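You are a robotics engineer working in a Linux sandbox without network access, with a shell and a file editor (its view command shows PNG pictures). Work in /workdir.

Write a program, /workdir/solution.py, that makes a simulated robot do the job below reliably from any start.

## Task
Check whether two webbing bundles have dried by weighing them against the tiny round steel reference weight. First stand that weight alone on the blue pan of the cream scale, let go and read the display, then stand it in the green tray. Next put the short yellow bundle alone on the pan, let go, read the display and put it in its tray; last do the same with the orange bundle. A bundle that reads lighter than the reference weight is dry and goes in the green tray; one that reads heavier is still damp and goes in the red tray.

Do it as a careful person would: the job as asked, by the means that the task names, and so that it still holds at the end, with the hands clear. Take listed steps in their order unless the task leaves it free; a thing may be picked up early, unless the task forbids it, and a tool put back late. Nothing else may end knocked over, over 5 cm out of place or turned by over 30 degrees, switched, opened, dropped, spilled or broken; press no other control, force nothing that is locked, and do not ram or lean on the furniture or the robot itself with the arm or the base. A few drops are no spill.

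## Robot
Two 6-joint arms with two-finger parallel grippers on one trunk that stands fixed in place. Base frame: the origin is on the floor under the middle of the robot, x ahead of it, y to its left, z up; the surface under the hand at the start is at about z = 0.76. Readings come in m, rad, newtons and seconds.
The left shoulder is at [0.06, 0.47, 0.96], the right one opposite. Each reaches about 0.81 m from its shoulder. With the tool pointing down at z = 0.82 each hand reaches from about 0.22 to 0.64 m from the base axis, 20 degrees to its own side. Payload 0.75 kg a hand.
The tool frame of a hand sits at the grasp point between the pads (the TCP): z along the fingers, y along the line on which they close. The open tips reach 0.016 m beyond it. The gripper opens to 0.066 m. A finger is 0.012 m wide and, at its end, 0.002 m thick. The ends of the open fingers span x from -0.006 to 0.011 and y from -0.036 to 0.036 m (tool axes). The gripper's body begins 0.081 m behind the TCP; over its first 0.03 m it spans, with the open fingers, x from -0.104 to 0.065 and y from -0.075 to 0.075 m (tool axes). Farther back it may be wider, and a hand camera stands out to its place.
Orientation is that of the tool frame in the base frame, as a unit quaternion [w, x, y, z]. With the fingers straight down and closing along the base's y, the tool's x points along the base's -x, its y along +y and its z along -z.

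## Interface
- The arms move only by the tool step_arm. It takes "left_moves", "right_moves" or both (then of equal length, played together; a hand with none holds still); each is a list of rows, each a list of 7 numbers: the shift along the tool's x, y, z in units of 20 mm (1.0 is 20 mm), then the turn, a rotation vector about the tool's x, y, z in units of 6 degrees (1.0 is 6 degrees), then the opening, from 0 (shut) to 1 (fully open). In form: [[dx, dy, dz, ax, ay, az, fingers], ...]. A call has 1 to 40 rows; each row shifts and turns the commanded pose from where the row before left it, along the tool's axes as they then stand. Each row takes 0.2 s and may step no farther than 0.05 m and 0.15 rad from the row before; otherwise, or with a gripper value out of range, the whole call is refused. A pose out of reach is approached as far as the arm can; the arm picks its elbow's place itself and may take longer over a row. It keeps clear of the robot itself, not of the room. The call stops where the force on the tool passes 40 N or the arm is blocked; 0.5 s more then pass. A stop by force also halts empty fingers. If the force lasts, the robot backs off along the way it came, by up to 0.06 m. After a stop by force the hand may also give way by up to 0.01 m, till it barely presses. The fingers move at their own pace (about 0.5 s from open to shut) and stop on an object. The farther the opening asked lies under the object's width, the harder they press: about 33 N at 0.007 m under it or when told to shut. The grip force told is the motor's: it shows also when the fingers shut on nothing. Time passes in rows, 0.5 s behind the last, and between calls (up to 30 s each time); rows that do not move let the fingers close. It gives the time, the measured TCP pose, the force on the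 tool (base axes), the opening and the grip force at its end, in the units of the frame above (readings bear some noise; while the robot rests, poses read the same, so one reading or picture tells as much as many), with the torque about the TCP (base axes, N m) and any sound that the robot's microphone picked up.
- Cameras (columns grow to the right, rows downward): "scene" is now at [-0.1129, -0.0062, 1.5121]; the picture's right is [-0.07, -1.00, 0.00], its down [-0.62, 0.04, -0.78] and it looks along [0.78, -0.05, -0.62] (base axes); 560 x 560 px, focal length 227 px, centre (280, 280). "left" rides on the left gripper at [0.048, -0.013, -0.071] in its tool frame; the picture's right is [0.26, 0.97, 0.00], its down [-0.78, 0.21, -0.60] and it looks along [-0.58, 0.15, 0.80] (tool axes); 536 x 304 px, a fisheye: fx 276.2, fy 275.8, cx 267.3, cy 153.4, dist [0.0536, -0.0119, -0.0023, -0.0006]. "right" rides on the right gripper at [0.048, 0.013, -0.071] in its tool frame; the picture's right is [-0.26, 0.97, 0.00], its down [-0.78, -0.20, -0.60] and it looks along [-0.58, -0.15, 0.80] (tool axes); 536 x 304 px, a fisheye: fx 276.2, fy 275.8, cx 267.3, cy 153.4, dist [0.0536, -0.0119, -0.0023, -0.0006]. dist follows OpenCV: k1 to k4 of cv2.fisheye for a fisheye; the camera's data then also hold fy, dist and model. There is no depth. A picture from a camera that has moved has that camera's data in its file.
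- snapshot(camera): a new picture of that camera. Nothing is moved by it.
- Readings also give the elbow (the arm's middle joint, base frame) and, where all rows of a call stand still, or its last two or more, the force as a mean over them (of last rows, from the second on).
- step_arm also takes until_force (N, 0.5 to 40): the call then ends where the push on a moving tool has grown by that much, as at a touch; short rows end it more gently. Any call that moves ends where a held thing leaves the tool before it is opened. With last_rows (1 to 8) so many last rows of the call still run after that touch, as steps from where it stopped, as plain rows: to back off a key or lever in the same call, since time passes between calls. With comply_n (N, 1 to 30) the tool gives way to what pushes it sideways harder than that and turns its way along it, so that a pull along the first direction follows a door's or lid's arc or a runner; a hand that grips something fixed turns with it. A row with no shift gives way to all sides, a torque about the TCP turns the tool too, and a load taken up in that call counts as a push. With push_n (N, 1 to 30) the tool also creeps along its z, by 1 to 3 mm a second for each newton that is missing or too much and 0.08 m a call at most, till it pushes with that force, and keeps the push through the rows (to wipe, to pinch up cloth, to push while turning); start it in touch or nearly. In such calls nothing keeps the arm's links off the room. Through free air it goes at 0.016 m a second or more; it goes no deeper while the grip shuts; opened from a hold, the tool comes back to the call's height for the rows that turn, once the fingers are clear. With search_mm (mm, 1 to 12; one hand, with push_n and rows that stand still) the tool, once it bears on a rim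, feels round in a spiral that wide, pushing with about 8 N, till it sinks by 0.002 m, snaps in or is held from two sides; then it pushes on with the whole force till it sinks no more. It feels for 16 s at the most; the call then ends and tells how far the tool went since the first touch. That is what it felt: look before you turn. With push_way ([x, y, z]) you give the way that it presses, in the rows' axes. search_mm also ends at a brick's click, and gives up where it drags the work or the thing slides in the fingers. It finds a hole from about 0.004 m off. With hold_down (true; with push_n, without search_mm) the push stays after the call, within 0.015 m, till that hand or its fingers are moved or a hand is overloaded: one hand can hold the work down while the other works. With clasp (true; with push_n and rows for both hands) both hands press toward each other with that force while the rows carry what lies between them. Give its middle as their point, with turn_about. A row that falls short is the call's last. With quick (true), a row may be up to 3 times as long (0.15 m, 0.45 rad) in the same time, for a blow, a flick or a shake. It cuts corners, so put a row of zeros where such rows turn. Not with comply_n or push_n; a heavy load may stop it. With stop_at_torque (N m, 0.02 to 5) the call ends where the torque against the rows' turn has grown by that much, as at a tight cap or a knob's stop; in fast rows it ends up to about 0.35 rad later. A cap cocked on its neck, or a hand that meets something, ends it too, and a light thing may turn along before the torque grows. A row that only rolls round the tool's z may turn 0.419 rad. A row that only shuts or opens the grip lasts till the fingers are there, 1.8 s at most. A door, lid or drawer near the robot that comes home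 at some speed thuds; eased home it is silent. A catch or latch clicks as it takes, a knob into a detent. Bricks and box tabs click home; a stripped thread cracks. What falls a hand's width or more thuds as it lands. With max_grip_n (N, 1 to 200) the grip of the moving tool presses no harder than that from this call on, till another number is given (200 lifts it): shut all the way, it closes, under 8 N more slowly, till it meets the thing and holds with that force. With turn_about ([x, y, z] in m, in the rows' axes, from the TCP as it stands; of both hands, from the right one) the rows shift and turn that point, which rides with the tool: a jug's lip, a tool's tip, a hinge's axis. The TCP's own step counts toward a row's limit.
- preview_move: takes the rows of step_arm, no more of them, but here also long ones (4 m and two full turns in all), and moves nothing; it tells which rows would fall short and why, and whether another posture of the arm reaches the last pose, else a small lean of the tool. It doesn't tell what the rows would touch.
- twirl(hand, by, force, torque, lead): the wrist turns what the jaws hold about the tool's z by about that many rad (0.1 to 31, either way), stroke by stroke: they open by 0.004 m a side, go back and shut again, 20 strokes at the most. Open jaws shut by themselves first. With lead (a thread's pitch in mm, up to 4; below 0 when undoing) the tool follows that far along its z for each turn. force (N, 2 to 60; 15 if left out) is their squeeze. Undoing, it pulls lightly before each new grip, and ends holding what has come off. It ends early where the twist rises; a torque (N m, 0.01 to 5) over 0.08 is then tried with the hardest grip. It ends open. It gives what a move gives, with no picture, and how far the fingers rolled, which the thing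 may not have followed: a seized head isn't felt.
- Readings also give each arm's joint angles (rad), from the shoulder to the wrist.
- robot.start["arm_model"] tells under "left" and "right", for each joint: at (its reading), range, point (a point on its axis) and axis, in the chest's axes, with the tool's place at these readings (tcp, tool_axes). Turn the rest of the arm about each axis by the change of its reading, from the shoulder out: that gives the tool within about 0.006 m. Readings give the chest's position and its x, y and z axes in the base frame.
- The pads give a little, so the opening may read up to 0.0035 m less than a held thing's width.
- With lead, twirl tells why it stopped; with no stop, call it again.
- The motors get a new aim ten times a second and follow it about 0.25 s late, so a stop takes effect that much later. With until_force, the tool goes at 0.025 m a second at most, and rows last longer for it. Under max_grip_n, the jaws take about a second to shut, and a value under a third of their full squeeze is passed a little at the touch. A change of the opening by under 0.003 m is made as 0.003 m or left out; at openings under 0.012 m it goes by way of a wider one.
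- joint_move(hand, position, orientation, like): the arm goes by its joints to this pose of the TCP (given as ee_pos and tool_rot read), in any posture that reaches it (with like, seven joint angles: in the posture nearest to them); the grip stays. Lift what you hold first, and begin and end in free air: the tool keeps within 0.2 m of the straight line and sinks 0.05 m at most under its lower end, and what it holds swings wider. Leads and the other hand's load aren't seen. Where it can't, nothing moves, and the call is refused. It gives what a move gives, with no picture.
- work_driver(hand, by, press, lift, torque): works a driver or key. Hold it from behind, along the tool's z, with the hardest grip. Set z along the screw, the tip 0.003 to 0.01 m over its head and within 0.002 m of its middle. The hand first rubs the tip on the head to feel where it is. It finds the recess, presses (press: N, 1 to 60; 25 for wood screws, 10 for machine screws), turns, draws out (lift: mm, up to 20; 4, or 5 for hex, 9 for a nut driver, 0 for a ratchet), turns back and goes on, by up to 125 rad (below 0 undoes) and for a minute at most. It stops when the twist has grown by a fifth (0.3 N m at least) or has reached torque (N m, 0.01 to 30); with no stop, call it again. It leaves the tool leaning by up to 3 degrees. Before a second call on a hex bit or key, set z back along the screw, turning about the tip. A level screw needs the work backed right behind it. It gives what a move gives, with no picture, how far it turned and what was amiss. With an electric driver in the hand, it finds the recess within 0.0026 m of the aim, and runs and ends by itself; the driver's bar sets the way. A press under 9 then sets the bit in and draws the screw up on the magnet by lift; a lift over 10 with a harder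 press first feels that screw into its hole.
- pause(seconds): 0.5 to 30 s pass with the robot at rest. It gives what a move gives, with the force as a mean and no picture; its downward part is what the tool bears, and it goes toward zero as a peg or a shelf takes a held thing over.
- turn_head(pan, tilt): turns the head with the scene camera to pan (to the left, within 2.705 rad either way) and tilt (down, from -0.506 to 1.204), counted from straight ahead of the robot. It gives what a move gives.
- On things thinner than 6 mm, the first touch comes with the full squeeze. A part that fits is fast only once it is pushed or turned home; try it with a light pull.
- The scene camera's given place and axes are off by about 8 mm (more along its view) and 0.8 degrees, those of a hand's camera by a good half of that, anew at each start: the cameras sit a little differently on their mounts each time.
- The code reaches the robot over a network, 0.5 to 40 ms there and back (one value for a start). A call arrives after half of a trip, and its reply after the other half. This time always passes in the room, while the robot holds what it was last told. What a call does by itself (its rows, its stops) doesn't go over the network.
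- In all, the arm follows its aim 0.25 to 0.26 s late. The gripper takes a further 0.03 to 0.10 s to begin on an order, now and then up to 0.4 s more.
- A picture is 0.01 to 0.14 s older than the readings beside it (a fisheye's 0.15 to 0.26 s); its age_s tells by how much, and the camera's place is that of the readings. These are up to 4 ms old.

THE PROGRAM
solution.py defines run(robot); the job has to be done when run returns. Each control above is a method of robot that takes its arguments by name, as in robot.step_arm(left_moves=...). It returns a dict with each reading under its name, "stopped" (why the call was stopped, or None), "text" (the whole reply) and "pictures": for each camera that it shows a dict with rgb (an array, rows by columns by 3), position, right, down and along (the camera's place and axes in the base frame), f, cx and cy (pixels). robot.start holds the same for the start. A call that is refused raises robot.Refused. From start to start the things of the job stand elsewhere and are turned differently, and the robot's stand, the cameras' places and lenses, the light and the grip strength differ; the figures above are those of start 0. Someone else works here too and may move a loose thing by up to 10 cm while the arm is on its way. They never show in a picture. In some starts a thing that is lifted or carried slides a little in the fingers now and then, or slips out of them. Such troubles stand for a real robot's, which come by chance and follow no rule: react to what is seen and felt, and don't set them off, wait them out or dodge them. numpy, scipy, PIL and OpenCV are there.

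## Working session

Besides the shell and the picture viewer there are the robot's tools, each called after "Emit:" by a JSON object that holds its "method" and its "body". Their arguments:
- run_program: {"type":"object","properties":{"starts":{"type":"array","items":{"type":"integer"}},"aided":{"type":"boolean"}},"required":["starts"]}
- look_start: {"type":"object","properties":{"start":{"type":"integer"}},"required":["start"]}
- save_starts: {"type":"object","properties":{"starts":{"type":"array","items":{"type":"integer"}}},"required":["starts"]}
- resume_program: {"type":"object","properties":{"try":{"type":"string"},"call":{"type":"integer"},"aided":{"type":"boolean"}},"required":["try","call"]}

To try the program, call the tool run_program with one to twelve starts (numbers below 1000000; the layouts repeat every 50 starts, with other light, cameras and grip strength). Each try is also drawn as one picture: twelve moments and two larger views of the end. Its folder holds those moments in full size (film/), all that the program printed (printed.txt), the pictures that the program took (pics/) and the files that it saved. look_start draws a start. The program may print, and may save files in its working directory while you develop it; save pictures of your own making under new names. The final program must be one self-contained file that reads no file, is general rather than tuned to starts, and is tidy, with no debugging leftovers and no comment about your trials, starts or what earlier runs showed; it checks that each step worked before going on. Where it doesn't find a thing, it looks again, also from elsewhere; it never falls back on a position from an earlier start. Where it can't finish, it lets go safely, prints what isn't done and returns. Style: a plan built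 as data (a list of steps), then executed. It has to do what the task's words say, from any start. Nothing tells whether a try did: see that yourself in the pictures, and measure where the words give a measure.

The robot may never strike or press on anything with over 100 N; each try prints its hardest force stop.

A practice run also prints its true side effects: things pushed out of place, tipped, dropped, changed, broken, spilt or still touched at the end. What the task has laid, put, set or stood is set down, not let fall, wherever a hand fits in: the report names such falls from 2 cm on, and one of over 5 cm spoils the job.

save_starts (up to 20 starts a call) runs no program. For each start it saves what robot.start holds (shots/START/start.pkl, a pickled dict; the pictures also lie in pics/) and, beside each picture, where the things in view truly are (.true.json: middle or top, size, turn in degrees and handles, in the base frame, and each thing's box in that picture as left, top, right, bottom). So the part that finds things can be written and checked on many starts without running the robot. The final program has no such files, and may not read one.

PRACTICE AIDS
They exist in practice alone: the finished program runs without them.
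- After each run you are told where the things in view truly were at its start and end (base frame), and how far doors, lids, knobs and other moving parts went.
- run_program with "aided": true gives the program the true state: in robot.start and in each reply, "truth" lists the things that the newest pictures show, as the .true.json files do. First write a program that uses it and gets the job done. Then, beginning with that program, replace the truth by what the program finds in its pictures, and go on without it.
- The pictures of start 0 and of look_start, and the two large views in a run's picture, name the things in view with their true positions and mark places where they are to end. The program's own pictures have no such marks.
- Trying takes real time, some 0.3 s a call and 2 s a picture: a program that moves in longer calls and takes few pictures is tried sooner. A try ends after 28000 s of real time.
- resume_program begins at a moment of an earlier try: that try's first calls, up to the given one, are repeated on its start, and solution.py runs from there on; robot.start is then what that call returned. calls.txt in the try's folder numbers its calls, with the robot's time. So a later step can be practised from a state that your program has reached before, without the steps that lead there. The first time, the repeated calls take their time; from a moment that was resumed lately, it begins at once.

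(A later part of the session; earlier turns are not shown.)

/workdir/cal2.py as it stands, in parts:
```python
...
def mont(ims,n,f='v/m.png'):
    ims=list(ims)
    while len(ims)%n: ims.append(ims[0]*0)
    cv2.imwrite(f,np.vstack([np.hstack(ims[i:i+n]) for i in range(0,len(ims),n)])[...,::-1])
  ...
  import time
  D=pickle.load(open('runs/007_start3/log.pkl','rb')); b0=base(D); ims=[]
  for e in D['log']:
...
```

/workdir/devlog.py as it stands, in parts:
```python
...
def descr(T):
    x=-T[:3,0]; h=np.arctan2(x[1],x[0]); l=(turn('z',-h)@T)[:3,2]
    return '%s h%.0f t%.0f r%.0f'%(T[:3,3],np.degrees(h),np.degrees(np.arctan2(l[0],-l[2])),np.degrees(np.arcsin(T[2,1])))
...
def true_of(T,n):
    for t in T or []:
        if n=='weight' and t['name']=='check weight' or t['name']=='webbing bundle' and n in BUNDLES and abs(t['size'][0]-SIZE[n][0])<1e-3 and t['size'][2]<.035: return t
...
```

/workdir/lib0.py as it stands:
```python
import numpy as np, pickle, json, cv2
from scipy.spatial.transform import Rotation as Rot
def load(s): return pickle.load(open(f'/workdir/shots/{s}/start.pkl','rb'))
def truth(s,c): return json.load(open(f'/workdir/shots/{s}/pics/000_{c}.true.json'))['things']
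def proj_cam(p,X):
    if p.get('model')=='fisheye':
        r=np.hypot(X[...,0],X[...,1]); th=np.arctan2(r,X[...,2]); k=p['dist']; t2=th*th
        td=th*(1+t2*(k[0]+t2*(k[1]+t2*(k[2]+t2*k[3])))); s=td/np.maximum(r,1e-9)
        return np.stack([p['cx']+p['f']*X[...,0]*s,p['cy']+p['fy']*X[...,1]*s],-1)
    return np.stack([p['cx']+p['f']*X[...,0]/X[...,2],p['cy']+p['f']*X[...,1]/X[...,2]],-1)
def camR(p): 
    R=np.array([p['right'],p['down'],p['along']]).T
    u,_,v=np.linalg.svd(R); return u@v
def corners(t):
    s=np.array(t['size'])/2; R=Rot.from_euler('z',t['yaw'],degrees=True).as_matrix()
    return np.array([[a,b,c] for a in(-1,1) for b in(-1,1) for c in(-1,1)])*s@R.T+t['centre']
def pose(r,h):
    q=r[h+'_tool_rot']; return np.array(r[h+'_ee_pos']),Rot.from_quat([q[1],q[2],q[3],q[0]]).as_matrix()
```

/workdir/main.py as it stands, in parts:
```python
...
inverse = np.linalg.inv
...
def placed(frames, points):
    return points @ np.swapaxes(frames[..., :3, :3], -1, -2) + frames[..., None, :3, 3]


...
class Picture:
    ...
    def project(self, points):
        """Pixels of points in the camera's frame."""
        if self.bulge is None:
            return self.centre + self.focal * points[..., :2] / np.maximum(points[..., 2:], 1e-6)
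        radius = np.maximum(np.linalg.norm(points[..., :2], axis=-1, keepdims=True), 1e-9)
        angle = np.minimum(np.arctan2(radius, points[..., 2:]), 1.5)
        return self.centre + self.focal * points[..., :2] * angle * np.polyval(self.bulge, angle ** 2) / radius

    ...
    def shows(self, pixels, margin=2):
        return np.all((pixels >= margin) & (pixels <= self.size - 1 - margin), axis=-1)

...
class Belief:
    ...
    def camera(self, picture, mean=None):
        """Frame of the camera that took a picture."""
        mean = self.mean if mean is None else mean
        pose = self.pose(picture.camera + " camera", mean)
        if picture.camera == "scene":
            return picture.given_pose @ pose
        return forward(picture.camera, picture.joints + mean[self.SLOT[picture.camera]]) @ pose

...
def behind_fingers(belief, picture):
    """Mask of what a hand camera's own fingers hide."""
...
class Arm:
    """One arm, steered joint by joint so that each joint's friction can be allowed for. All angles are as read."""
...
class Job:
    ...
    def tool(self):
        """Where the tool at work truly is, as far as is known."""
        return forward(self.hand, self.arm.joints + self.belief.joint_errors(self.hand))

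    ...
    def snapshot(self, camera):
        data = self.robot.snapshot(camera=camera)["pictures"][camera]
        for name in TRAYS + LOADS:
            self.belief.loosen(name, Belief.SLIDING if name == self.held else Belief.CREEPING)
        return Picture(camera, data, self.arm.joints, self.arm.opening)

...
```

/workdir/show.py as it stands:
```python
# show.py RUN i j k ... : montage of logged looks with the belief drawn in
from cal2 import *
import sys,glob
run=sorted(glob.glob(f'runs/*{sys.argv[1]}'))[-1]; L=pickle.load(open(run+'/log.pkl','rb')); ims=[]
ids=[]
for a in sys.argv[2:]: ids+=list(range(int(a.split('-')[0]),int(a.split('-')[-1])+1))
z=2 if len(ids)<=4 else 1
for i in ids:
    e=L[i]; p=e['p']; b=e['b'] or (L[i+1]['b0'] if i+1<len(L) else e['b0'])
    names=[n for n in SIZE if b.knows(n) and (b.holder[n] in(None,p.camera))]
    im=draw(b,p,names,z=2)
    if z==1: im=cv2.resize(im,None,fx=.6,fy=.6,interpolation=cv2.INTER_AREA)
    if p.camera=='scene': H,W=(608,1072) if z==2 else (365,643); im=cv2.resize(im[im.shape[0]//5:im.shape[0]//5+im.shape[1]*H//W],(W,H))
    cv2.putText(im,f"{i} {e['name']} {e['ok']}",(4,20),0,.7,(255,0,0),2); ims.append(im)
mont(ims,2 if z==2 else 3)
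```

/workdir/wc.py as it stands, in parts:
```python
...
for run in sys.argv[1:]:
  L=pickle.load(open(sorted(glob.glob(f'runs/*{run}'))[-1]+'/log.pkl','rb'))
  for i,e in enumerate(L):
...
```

```bash
cd /workdir && grep -B8 -A16 "!! 107" runs/009_start4/printed.txt | cut -c1-200; echo; grep -A42 "orange: reads" runs/009_start20/printed.txt | cut -c1-200; echo; sed -n 86,110p runs/009_start9/printed.txt | cut -c1-200
```

```text
 #97 r trav [ 0.44  -0.449  0.863] h-14 t19 r13 err [1.2 0.6 4.4] rot [0.1 -0.4 -0.1] F[4.6 0.2 0.7] op66.0
 #99   look30 yellow ok change [-2.9 2.0 0.1] [0.1 0.2 0.2] true-err [0.1 2.8 0.5] z0.772 0.6  0.1s
 #100 r move [ 0.464 -0.455  0.833] h-14 t19 r13 err [0.4 0.5 1.3] rot [0.0 -0.1 -0.1] F[-11.8 2.0 4.0] op57.8
 #101   look31 yellow ok change [-0.6 0.6 0.2] [0.1 0.1 0.1] true-err [0.1 2.8 0.5] z0.772 0.6  0.0s
 #102 r move [ 0.464 -0.455  0.818] h-14 t19 r13 err [0.4 -0.7 1.6] rot [-0.0 -0.4 0.4] F[4.2 0.7 6.4] op57.8
 #103   look32 yellow ok change [-0.1 0.1 -0.0] [-0.0 -0.0 0.0] true-err [0.2 2.8 0.5] z0.772 0.6  0.0s
 #104 r move [ 0.464 -0.455  0.802] h-14 t19 r13 err [-0.3 0.4 -0.1] rot [0.1 -0.0 -0.2] F[3.0 -1.4 4.8] op57.8
 #105 r move [ 0.464 -0.455  0.79 ] h-14 t19 r13 err [-0.8 -0.3 0.2] rot [0.4 0.2 0.0] F[0.5 0.5 6.0] op57.8
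   !! 107 stopped in row 9 (right hand): the held thing left the tool; the commanded pose is now the measured one ['stopped in row 9 (right hand): the held thing left the tool; the commanded pose is n
 #107 let go [ 0.464 -0.456  0.826] h-14 t20 r13 thing [ 0.476 -0.453  0.796] tilt 0.7
 #107 r move [ 0.463 -0.455  0.82 ] h-14 t19 r13 err [0.5 -0.8 5.5] rot [0.4 -0.6 -0.1] F[-1.3 0.9 -0.7] op0.0
setback: yellow has slipped out of the fingers
 #108 r move [ 0.464 -0.456  0.906] h-14 t20 r13 err [1.6 0.7 9.6] rot [-0.6 -1.6 -0.3] F[-0.3 1.2 -9.2] op0.0
 grip yellow right [ 0.465 -0.456  0.79 ] h-14 t19 r14 op58 gap7 off11
 #110 r trav [ 0.396 -0.478  0.883] h30 t10 r0 err [2.3 0.5 4.7] rot [0.6 -1.2 -0.1] F[1.4 -0.3 2.2] op0.0
 #112   look33 yellow ok change [9.9 -2.8 -0.1] [-0.2 -0.5 6.0] true-err [-0.7 2.8 0.6] z0.772 0.2  0.1s
 #114   look34 yellow ok change [-0.0 0.1 0.4] [0.1 0.0 0.0] true-err [-0.8 2.9 0.6] z0.772 0.2  0.1s
 grip yellow right [ 0.448 -0.455  0.79 ] h-9 t19 r13 op58 gap7 off21
 #115 r trav [ 0.424 -0.451  0.863] h-9 t19 r13 err [1.5 -1.5 1.7] rot [-0.1 -0.3 -0.4] F[8.6 0.2 -0.1] op66.0
 #117   look35 yellow ok change [-2.9 1.8 0.3] [-0.0 0.3 -0.1] true-err [-0.7 3.3 0.6] z0.772 0.4  0.1s
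 #118 r move [ 0.448 -0.455  0.833] h-8 t19 r13 err [-1.8 -0.1 -2.3] rot [-0.0 0.2 -0.0] F[-12.7 1.3 4.7] op57.8
 #119   look36 yellow ok change [-0.2 0.5 -0.2] [0.1 0.0 0.1] true-err [-0.8 3.3 0.6] z0.772 0.3  0.0s
 #120 r move [ 0.448 -0.455  0.818] h-9 t19 r13 err [-0.3 0.1 -0.5] rot [-0.1 0.0 0.1] F[1.3 -1.1 6.2] op57.8
 #121   look37 yellow ok change [-0.4 0.3 0.1] [0.0 0.0 -0.0] true-err [-0.7 3.3 0.6] z0.772 0.4  0.0s
 #122 r move [ 0.448 -0.455  0.802] h-8 t19 r13 err [0.1 0.1 0.5] rot [-0.0 -0.1 0.1] F[3.3 -1.2 5.6] op57.8

orange: reads 160 g
 grip orange left [0.517 0.058 0.891] h-91 t30 r-0 op66 gap3 off-8
 #189 l trav [0.499 0.174 1.017] h-90 t10 r0 err [-1.5 2.4 3.6] rot [-0.4 -0.1 0.1] F[-15.3 9.1 -7.0] op65.7
 #190   look57 orange ok change [83.9 27.3 13.3] [1.9 -5.1 -1.6] true-err [11.5 82.7 0.1] z0.879 -2.0  0.3s
 #192   look58 orange ok change [-1.1 -0.2 -0.9] [-0.2 0.0 -0.0] true-err [13.2 82.2 0.1] z0.879 -2.1  0.1s
 grip orange left [0.513 0.128 0.891] h-93 t20 r0 op66 gap3 off1
 #193 l trav [0.515 0.153 0.966] h-93 t20 r0 err [-0.1 1.1 5.9] rot [-0.5 -0.0 0.2] F[7.2 -3.8 4.3] op65.7
 #194   look59 orange ok change [-0.7 -3.4 2.3] [-0.1 0.8 1.1] true-err [13.1 81.3 0.1] z0.879 -1.7  0.1s
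 #195 l move [0.513 0.127 0.936] h-93 t20 r0 err [0.8 0.7 -0.9] rot [-0.2 -0.1 -0.2] F[-16.6 10.8 -2.9] op65.7
 #196   look60 orange ok change [5.5 -1.4 -2.7] [0.1 -0.5 0.5] true-err [12.7 80.4 0.1] z0.879 -1.2  0.0s
 #197 l move [0.513 0.126 0.921] h-92 t20 r0 err [-0.1 1.1 0.2] rot [0.1 -0.0 -0.1] F[4.2 -2.5 5.5] op65.7
 #198   look61 orange ok change [-0.2 -0.6 1.1] [-0.1 0.2 0.2] true-err [12.7 80.6 0.1] z0.879 -1.1  0.0s
 #199 l move [0.513 0.126 0.905] h-92 t20 r0 err [-0.0 -0.6 -0.8] rot [-0.0 0.2 0.0] F[1.4 -0.8 4.8] op65.7
 #200 l move [0.513 0.126 0.891] h-92 t20 r0 err [-0.8 0.4 -0.6] rot [-0.0 0.2 0.1] F[2.9 -2.7 6.3] op65.7
 #202 l move [0.512 0.127 0.919] h-92 t20 r0 err [-1.2 1.5 -4.6] rot [0.1 0.3 0.1] F[-0.7 0.1 -10.1] op54.7
 #203   look62 orange ok change [-1.0 -2.7 -2.4] [2.1 3.0 -1.7] true-err [15.9 79.8 -1.9] z0.904 -3.9  0.0s
 #204 l trav [0.511 0.305 0.881] h-89 t17 r2 err [1.6 0.6 5.2] rot [-0.6 -0.3 -0.1] F[4.0 0.6 10.1] op54.7
 #205   look63 orange ok change [-0.3 0.1 -0.7] [-0.2 3.7 -0.3] true-err [8.1 83.7 -6.7] z0.879 -3.8  0.1s
 #206 l move [0.511 0.303 0.812] h-89 t13 r2 err [-0.6 0.9 -1.3] rot [0.4 -0.3 -0.2] F[-2.7 1.8 7.5] op54.7
 #214 let go [0.511 0.304 0.79 ] h-89 t14 r2 thing [0.515 0.305 0.762] tilt 0.6
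 #216 l move [0.511 0.303 0.83 ] h-89 t14 r2 err [2.4 -1.1 2.5] rot [-0.6 -0.2 0.3] F[-1.4 0.5 -8.9] op65.7
 #217   look64 orange FAIL change [5.2 -1.2 -2.0] [-0.2 -0.4 -1.0] true-err [6.3 58.8 -61.0] z0.840 0.0  0.1s
 #218 l trav [0.405 0.316 0.917] h-15 t10 r0 err [1.3 -1.3 3.9] rot [0.2 -0.5 0.1] F[1.6 -0.3 -1.5] op65.7
 #219   look65 orange FAIL change [1.5 16.4 -8.3] [1.8 1.8 1.9] true-err [6.3 58.8 -61.0] z0.840 0.0  0.1s
 #220 l trav [0.458 0.368 0.934] h-60 t0 r0 err [-0.6 0.2 0.7] rot [-0.1 0.1 -0.2] F[-6.8 1.5 -3.9] op65.7
 #221   look66 orange FAIL change [0.7 1.5 5.8] [0.0 0.9 -1.0] true-err [6.3 58.8 -61.0] z0.840 0.0  0.1s
 #222 l trav [0.419 0.309 0.951] h-15 t0 r0 err [-0.5 0.3 3.5] rot [0.1 -0.4 -0.1] F[-2.6 2.2 -2.0] op65.7
 #223   look67 orange FAIL change [3.4 -19.8 1.3] [-1.3 -0.2 -0.3] true-err [-509.0 -246.0 -825.0] z0.840 -90.0  0.1s
 #224 l trav [0.27 0.42 1.08] h-0 t0 r0 err [-1.4 -0.7 5.9] rot [0.3 -1.2 -0.2] F[2.2 -0.1 0.2] op65.7
 #228 l trav [0.486 0.3   0.951] h-30 t0 r0 err [-1.6 1.5 5.7] rot [-0.1 -0.6 -0.4] F[-6.1 2.2 -0.1] op65.7
 #229   look69 orange FAIL change [2.6 2.6 -2.0] [-0.1 -0.1 -0.2] true-err [-509.0 -246.0 -825.0] z0.840 -90.0  0.2s
 #230 l trav [0.27 0.42 1.08] h-0 t0 r0 err [-1.0 -0.4 5.7] rot [0.3 -1.2 -0.2] F[4.2 -1.2 2.7] op65.7
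 #234 l trav [0.488 0.282 0.951] h-15 t0 r0 err [-1.6 -1.4 4.6] rot [0.1 -0.4 0.1] F[-9.5 3.3 -1.8] op65.7
 #235   look71 orange ok change [506.8 196.5 863.4] [-0.0 0.5 98.9] true-err [-3.1 -49.6 39.0] z0.840 8.7  0.2s
 #236 l trav [0.402 0.235 1.017] h-30 t10 r0 err [0.7 0.8 2.1] rot [0.0 -0.3 -0.1] F[8.3 -4.2 1.8] op65.7
 #237   look72 orange ok change [2.9 10.3 2.7] [0.2 0.1 25.8] true-err [-14.3 -45.8 39.0] z0.840 34.6  0.2s
 #239   look73 orange ok change [-0.0 0.1 0.2] [0.1 0.0 0.0] true-err [-14.4 -45.8 39.0] z0.840 34.6  0.1s
orange: set down, red
 #240 l trav [0.391 0.239 1.017] h-30 t10 r0 err [0.3 -0.7 3.6] rot [0.1 -0.5 -0.1] F[7.2 -5.5 3.2] op65.7
 #241   look74 orange ok change [0.5 0.7 0.0] [0.1 -0.0 0.2] true-err [-14.8 -45.9 39.0] z0.840 34.8  0.1s
 #243   look75 orange ok change [0.1 0.1 0.2] [0.0 0.0 0.2] true-err [-15.0 -45.8 39.0] z0.840 34.9  0.1s
 #244 l trav [0.27 0.42 1.08] h-0 t0 r0 err [-1.1 -0.5 4.9] rot [0.4 -1.3 -0.2] F[7.8 -0.9 6.5] op65.7
 #245 r trav [ 0.347 -0.442  0.909] h30 t0 r0 err [2.7 -1.1 8.2] rot [0.4 -0.6 0.1] F[-2.4 -0.4 3.6] op65.4

 #114 r move [ 0.535 -0.526  0.79 ] h91 t9 r-18 err [-1.1 -0.6 -0.8] rot [-0.5 0.2 -0.1] F[-2.7 -0.7 5.9] op52.4
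setback: the fingers did not close on yellow
 #117 r move [ 0.535 -0.527  0.868] h91 t9 r-18 err [-0.6 -0.6 2.1] rot [-0.0 0.3 -0.2] F[-3.3 1.0 -10.4] op52.8
 grip yellow right [ 0.535 -0.526  0.79 ] h91 t9 r-18 op53 gap4 off-39
 #119 r trav [ 0.476 -0.57   0.87 ] h60 t20 r0 err [0.2 0.4 1.4] rot [-0.1 0.1 -0.2] F[4.6 -1.9 7.7] op52.8
 #121   look35 yellow ok change [3.9 -6.6 2.4] [-0.0 0.2 0.3] true-err [-16.5 -0.8 0.7] z0.772 -3.2  0.1s
 #123   look36 yellow ok change [-0.3 -0.4 0.1] [-0.1 0.0 0.1] true-err [-16.2 -1.1 0.7] z0.772 -3.1  0.1s
setback: no hand can take yellow from where it lies
 #124 r move [ 0.472 -0.576  0.92 ] h60 t20 r0 err [-1.2 -1.2 3.1] rot [0.7 0.4 -0.1] F[-3.1 0.6 -9.1] op65.8
 #126 r trav [ 0.27 -0.42  1.08] h-0 t0 r0 err [-1.2 -1.3 3.9] rot [-0.2 -1.3 -0.1] F[8.3 -0.3 6.7] op65.8
 #130 r trav [ 0.466 -0.497  0.943] h-0 t0 r0 err [-2.4 1.7 4.1] rot [-0.1 -0.5 -0.1] F[-14.5 0.8 -3.8] op65.8
 #131   look38 yellow ok change [531.9 -474.8 767.8] [1.2 1.2 90.7] true-err [-14.0 14.3 0.5] z0.772 -2.0  0.1s
 #132 r trav [ 0.461 -0.459  0.887] h-0 t10 r0 err [2.0 -1.5 4.3] rot [0.3 -0.4 0.1] F[6.6 -1.0 3.0] op65.8
 #133   look39 yellow ok change [-2.6 4.4 -5.5] [0.9 -0.4 -0.2] true-err [-13.0 14.0 0.5] z0.772 -2.0  0.1s
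 #135   look40 yellow ok change [0.1 -0.4 -0.3] [0.0 -0.0 -0.0] true-err [-13.1 14.0 0.5] z0.772 -2.1  0.1s
setback: no hand can take yellow from where it lies
 #136 r move [ 0.466 -0.457  0.925] h0 t11 r-1 err [0.1 -0.4 4.4] rot [0.1 -0.6 0.1] F[-1.7 0.2 -10.2] op65.8
 #138 r trav [ 0.27 -0.42  1.08] h-0 t0 r0 err [-1.1 -0.6 4.2] rot [-0.5 -1.5 0.2] F[3.2 -1.4 1.1] op65.8
 #142 r trav [ 0.466 -0.496  0.943] h-0 t0 r0 err [-1.2 -0.1 6.2] rot [0.2 -0.6 -0.1] F[-12.2 1.7 -3.8] op65.8
 #143   look42 yellow ok change [551.1 -474.8 767.7] [-0.9 -0.6 90.4] true-err [-14.3 14.4 0.5] z0.772 -2.1  0.1s
 #144 r trav [ 0.461 -0.458  0.887] h-0 t10 r0 err [1.5 -1.9 3.8] rot [0.1 -0.6 0.0] F[5.9 -0.4 2.2] op65.8
 #145   look43 yellow ok change [-1.3 4.5 -6.1] [1.0 -0.3 -0.4] true-err [-13.6 13.6 0.5] z0.772 -2.1  0.1s
 #147   look44 yellow ok change [0.0 -0.5 -0.5] [0.0 -0.0 -0.1] true-err [-13.6 13.5 0.5] z0.772 -2.2  0.1s
setback: no hand can take yellow from where it lies
 #148 r move [ 0.465 -0.46   0.925] h0 t12 r-0 err [-0.7 -0.4 4.9] rot [0.1 -0.8 0.1] F[-1.2 0.4 -9.3] op65.8
```

View /workdir/runs/009_start20/film.png

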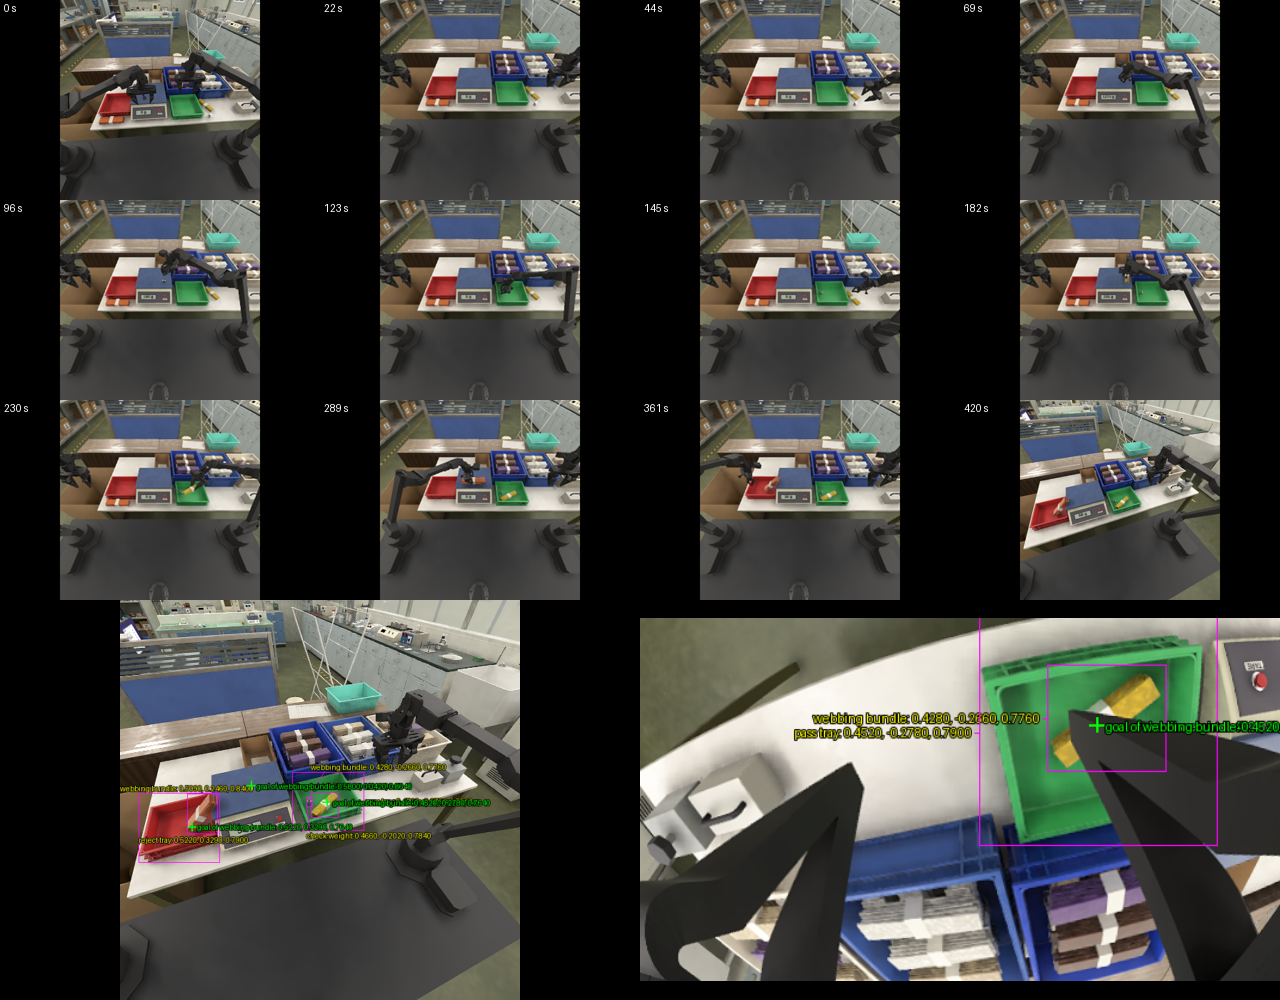

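```bash
cd /workdir && python show.py 009_start20 54 57 59 62
```

```text
(no output)
```

View /workdir/v/m.png

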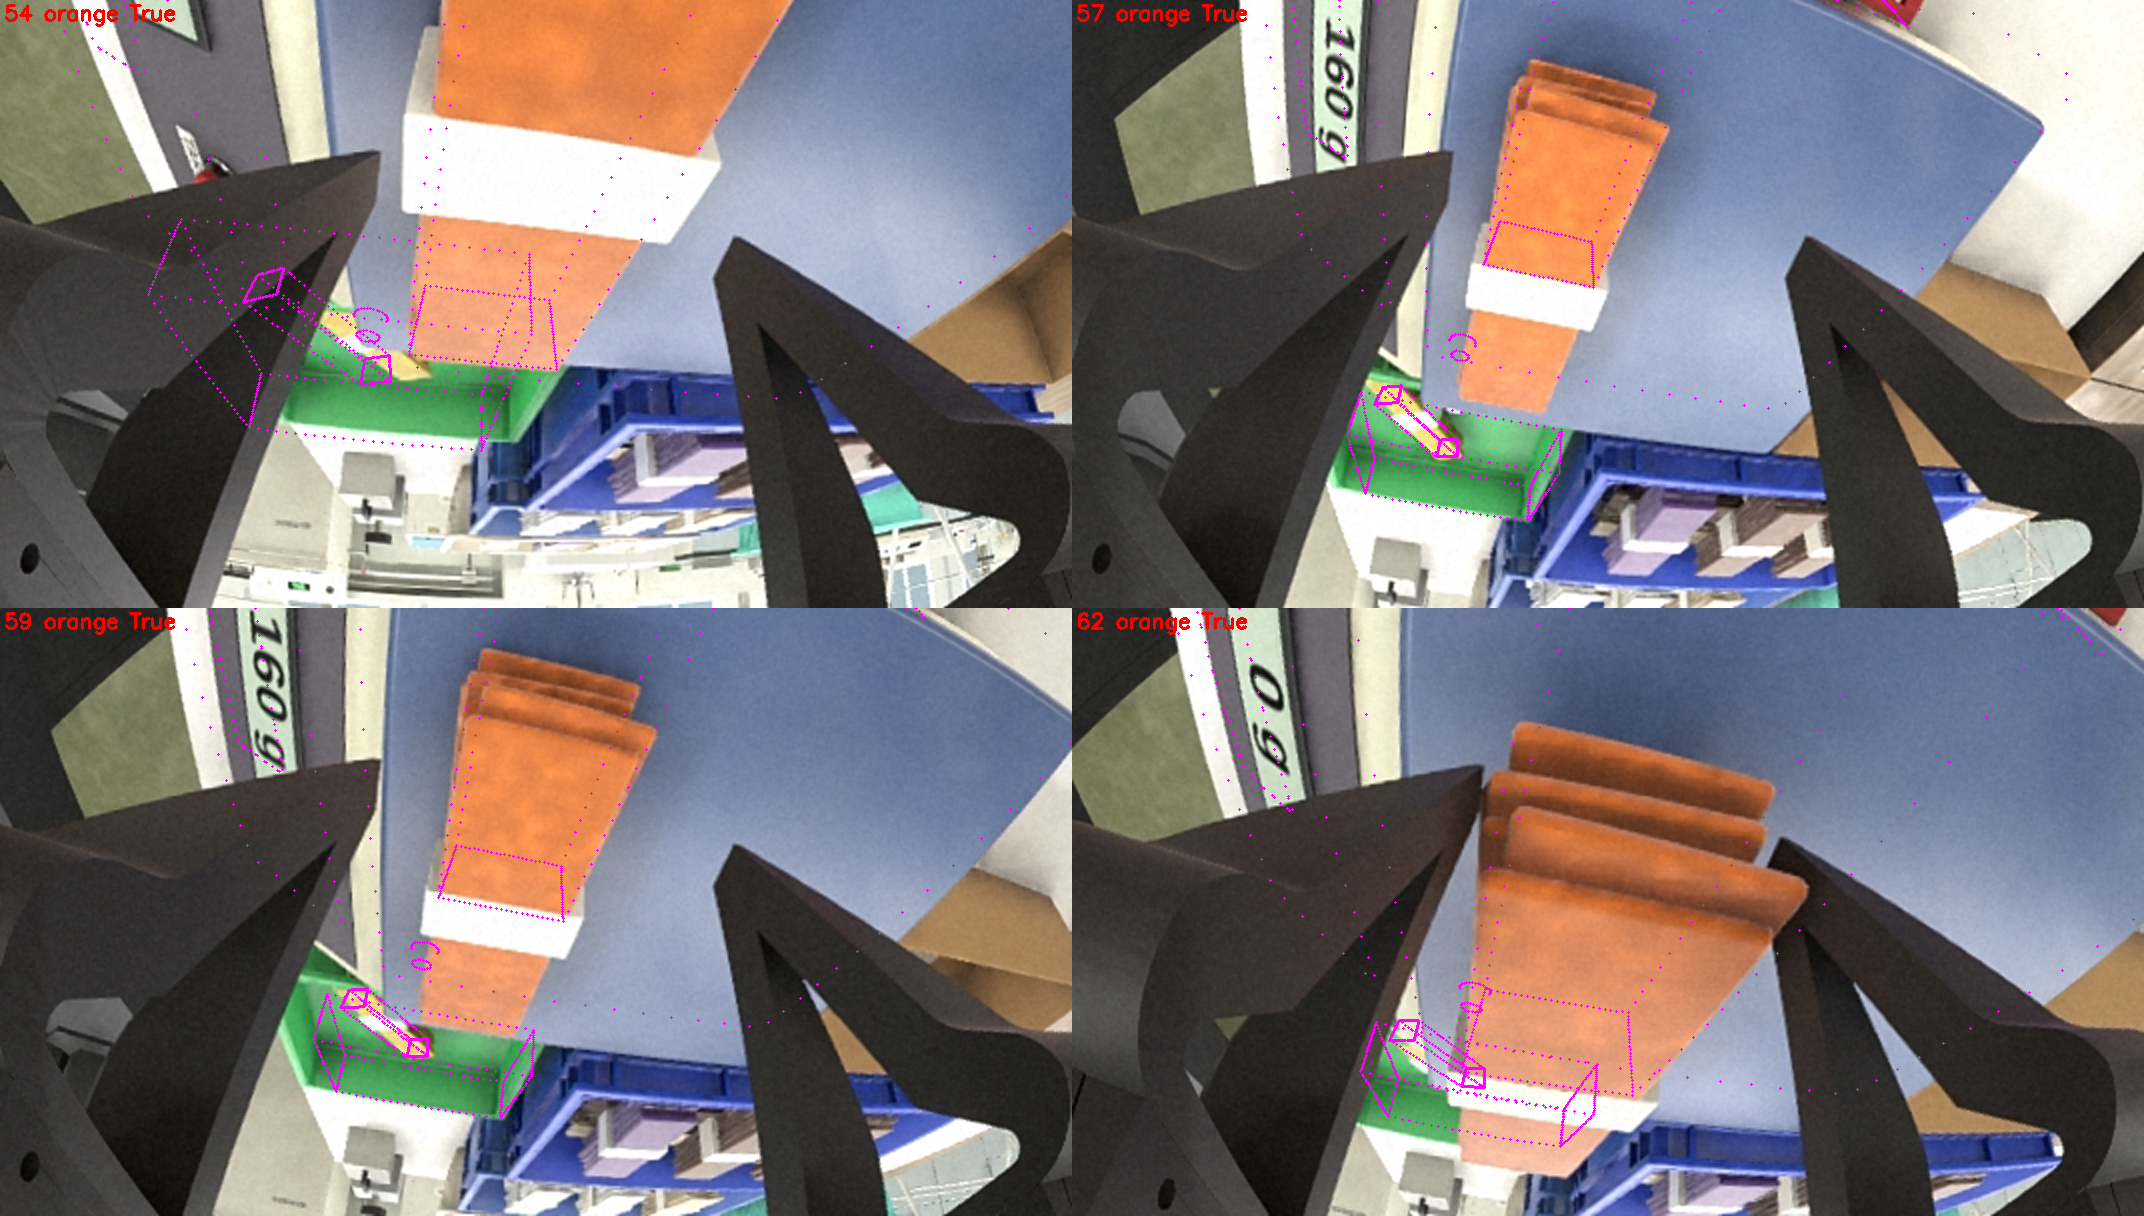

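```bash
cd /workdir && cat > wt.py <<'E'
from cal2 import *
import glob,sys
from devlog import true_of
ims=[]
for run in sys.argv[1:]:
  L=pickle.load(open(sorted(glob.glob(f'runs/*{run}'))[-1]+'/log.pkl','rb')); k=0
  for i,e in enumerate(L):
    t=true_of(e['truth'],'weight')
    if e['p'].camera=='scene' or not t or t['tilt']<30: continue
    b=e['b'] or e['b0']; p=e['p']; C=placed(inverse(b.camera(p)),np.array([t['centre']])); c=p.project(C)[0]; d=np.linalg.norm(C); r=int(.05*276/d)
    if not p.shows(c,15) or d>.33 or behind_fingers(b,p)[int(c[1]),int(c[0])]: continue
    z=130/r; k+=1
    if k>14: break
    M=np.array([[z,0,130-z*c[0]],[0,z,130-z*c[1]]]); im=cv2.warpAffine(p.rgb,M,(260,260),flags=cv2.INTER_CUBIC)
    cv2.putText(im,f"{i} {d:.2f}",(4,20),0,.7,(255,0,0),2); ims.append(im); tt=t
  print(tt)
mont(ims,7)
E
python wt.py 009_start14 009_start27
```

```text
{'name': 'check weight', 'centre': [0.3, -0.387, 0.772], 'size': [0.024, 0.024, 0.04], 'yaw': -90.0, 'tilt': 90, 'foot_top_z': [0.755, 0.789]}
{'name': 'check weight', 'centre': [0.525, -0.094, 0.876], 'size': [0.024, 0.024, 0.04], 'yaw': 152.0, 'tilt': 90, 'foot_top_z': [0.859, 0.893]}
```

View /workdir/v/m.png

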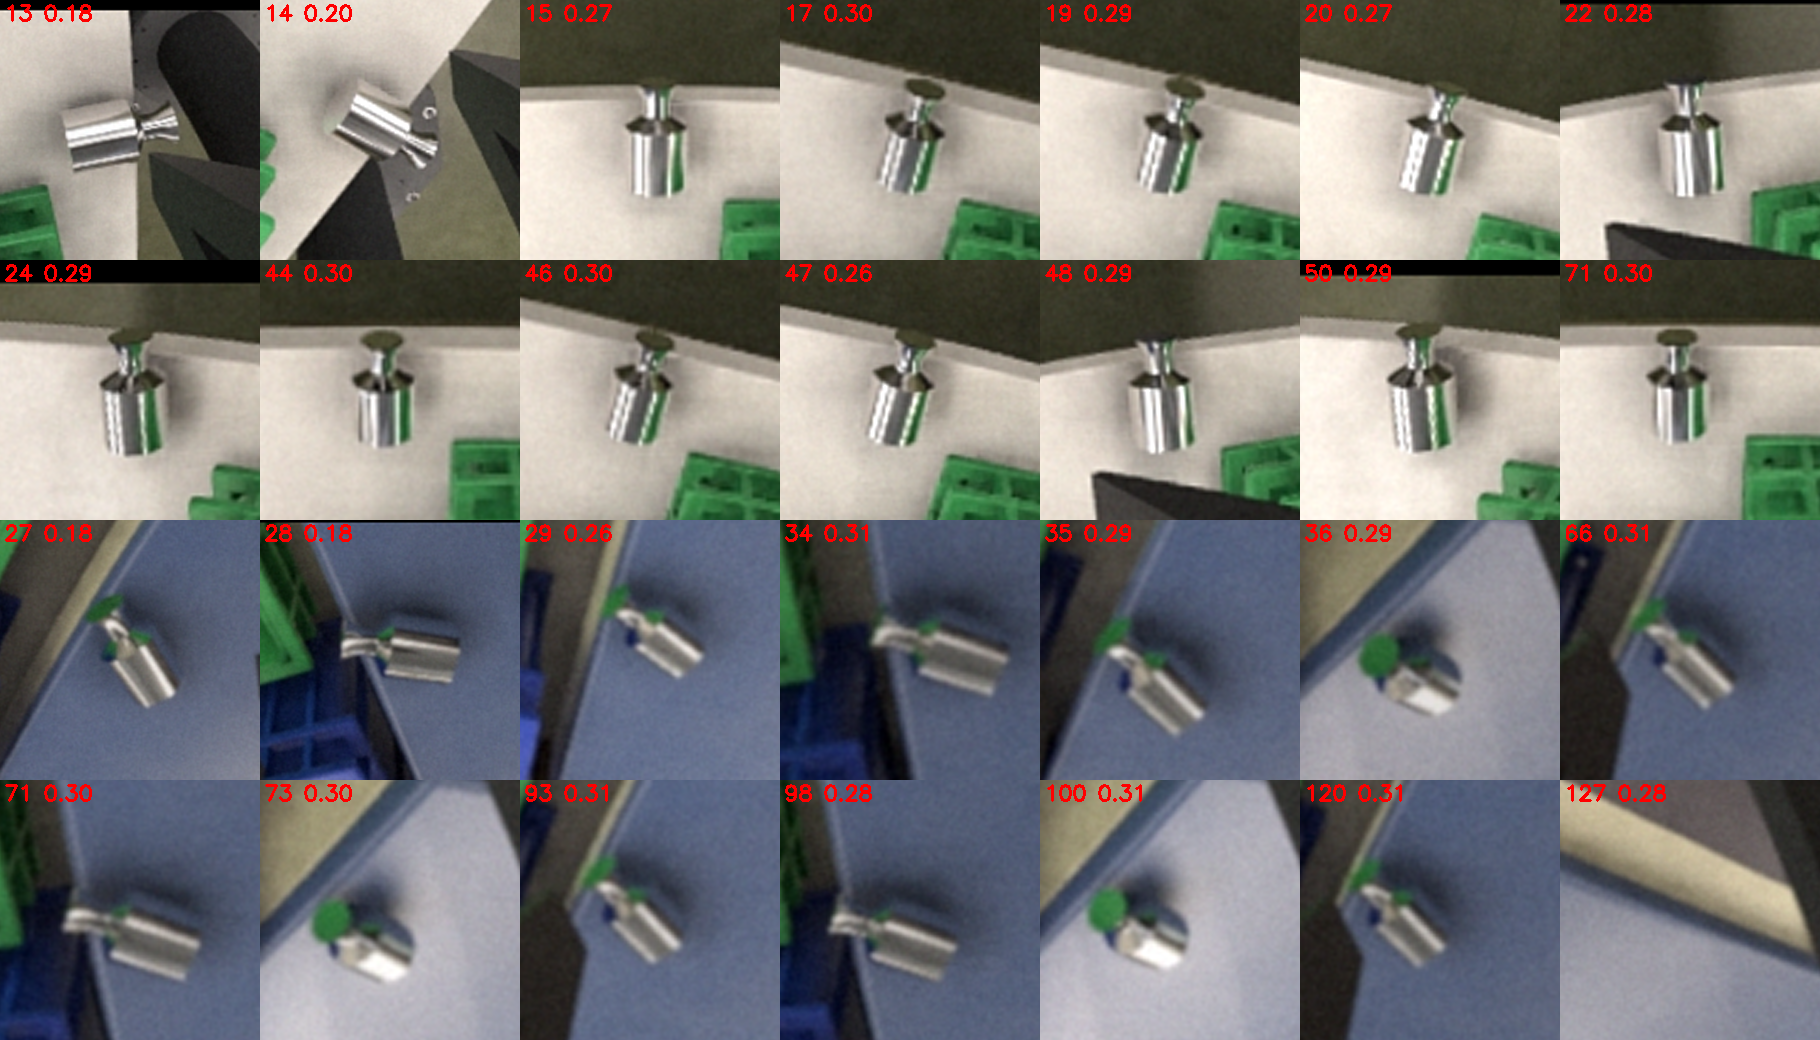

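```bash
cd /workdir && python show.py 009_start9 29 30 32 34 && python - <<'E'
import pickle,sys
sys.path.insert(0,'.')
from devlog import *
L=pickle.load(open('runs/009_start9/log.pkl','rb'))
for i in range(24,40):
    t=true_of(L[i]['truth'],'yellow'); print(i,L[i]['t'],t and (t['centre'],t['yaw']))
arm,moves=pickle.load(open('runs/009_start9/arm.pkl','rb'))
for n,k,r in moves:
    if 94<=n<=100 or 113<=n<=117: print(n,r['time'],r['right_ee_pos'],r['right_opening'],r['right_contact_force'])
E
```

```text
24 130.6 ([0.512, -0.492, 0.772], -85.0)
25 137.8 ([0.512, -0.492, 0.772], -85.0)
26 139.0 ([0.512, -0.492, 0.772], -85.0)
27 143.3 ([0.512, -0.492, 0.772], -85.0)
28 145.7 ([0.512, -0.492, 0.772], -85.0)
29 147.2 ([0.512, -0.492, 0.772], -85.0)
30 162.9 ([0.554, -0.489, 0.772], -90.0)
31 164.2 ([0.554, -0.489, 0.772], -90.0)
32 171.3 ([0.554, -0.489, 0.772], -90.0)
33 173.5 ([0.554, -0.489, 0.772], -90.0)
34 175.0 ([0.554, -0.489, 0.772], -90.0)
35 197.4 ([0.561, -0.489, 0.772], -88.0)
36 198.6 ([0.561, -0.489, 0.772], -88.0)
37 210.5 ([0.561, -0.489, 0.772], -88.0)
38 215.0 ([0.561, -0.489, 0.772], -88.0)
39 218.0 ([0.561, -0.489, 0.772], -88.0)
94 147.2 [0.4982, -0.467, 0.822] 0.066 [-0.3, -0.7, 6.4]
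96 148.8 [0.499, -0.4681, 0.8095] 0.066 [5.2, 1.8, 5.4]
97 150.1 [0.499, -0.4686, 0.7967] 0.066 [4.7, 0.3, 5.8]
98 152.2 [0.4979, -0.4685, 0.7961] 0.0 [6.0, 0.5, 4.5]
99 154.3 [0.4955, -0.4676, 0.7941] 0.0658 [-3.9, -1.2, 3.9]
100 157.8 [0.4942, -0.4667, 0.8776] 0.0658 [-2.6, -1.5, -10.1]
113 176.6 [0.5426, -0.539, 0.8122] 0.0524 [-2.2, -0.4, 4.5]
114 177.9 [0.5431, -0.539, 0.8002] 0.0524 [-2.7, -0.7, 5.9]
115 184.4 [0.5444, -0.5387, 0.801] 0.0103 [-0.3, -1.7, 9.8]
116 186.3 [0.5437, -0.539, 0.799] 0.0528 [-5.8, 0.1, 3.4]
117 189.8 [0.5417, -0.5382, 0.8817] 0.0528 [-3.3, 1.0, -10.4]
```

View /workdir/v/m.png

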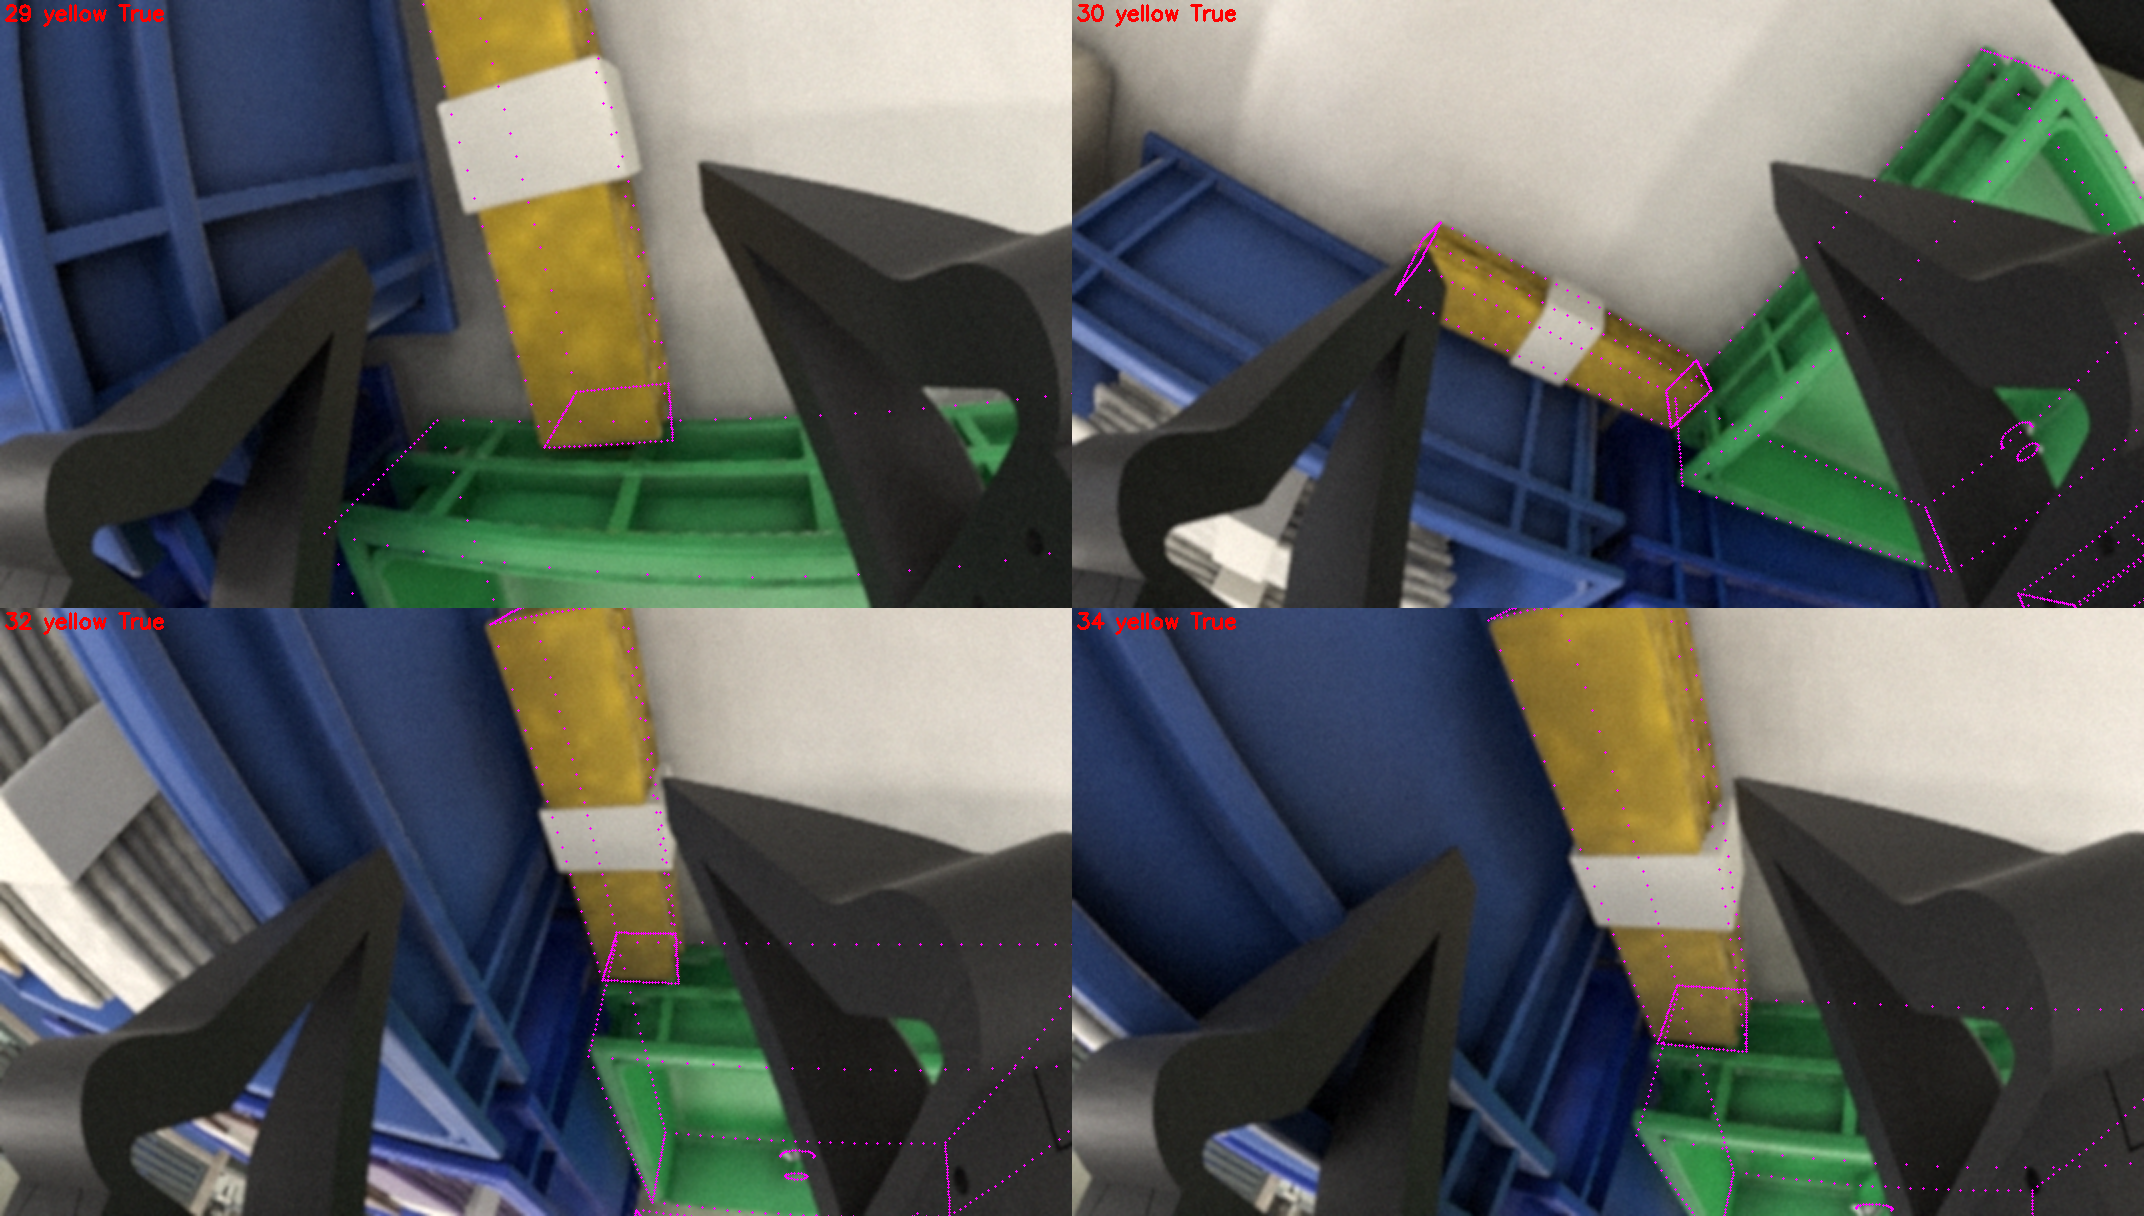

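```bash
cd /workdir && sed -n 93,101p runs/009_start9/calls.txt | cut -c1-200; cat > solution.py <<'E'
import sys
sys.path.insert(0, '/workdir')
import numpy as np, pickle
from devlog import *
def run(robot):
    r=robot.snapshot(camera='right'); pickle.dump(r,open('snap.pkl','wb')); print(true_of(r['truth'],'yellow'))
    a=Arm(robot,'right'); print(descr(a.tool))
    down=a.tool[:3,:3].T@[0,0,-0.002]/0.02
    for k in range(14):
        r=robot.step_arm(right_moves=[[*map(float,down),0,0,0,1],[0,0,0,0,0,0,1],[0,0,0,0,0,0,1]]); print(k,r['right_ee_pos'],r['right_contact_force'],r['stopped'])
    r=robot.snapshot(camera='right'); print(true_of(r['truth'],'yellow'))
    r=robot.step_arm(right_moves=[[0,0,0,0,0,0,0]]*6); print(r['right_opening'],r['right_ee_pos'])
    r=robot.snapshot(camera='right'); print(true_of(r['truth'],'yellow'))
E
```

```text
93 145.7 s snapshot
94 147.2 s step_arm
95 147.2 s snapshot
96 148.8 s step_arm
97 150.1 s step_arm
98 152.2 s step_arm
99 154.3 s step_arm
100 157.8 s step_arm
101 158.6 s joint_move
```

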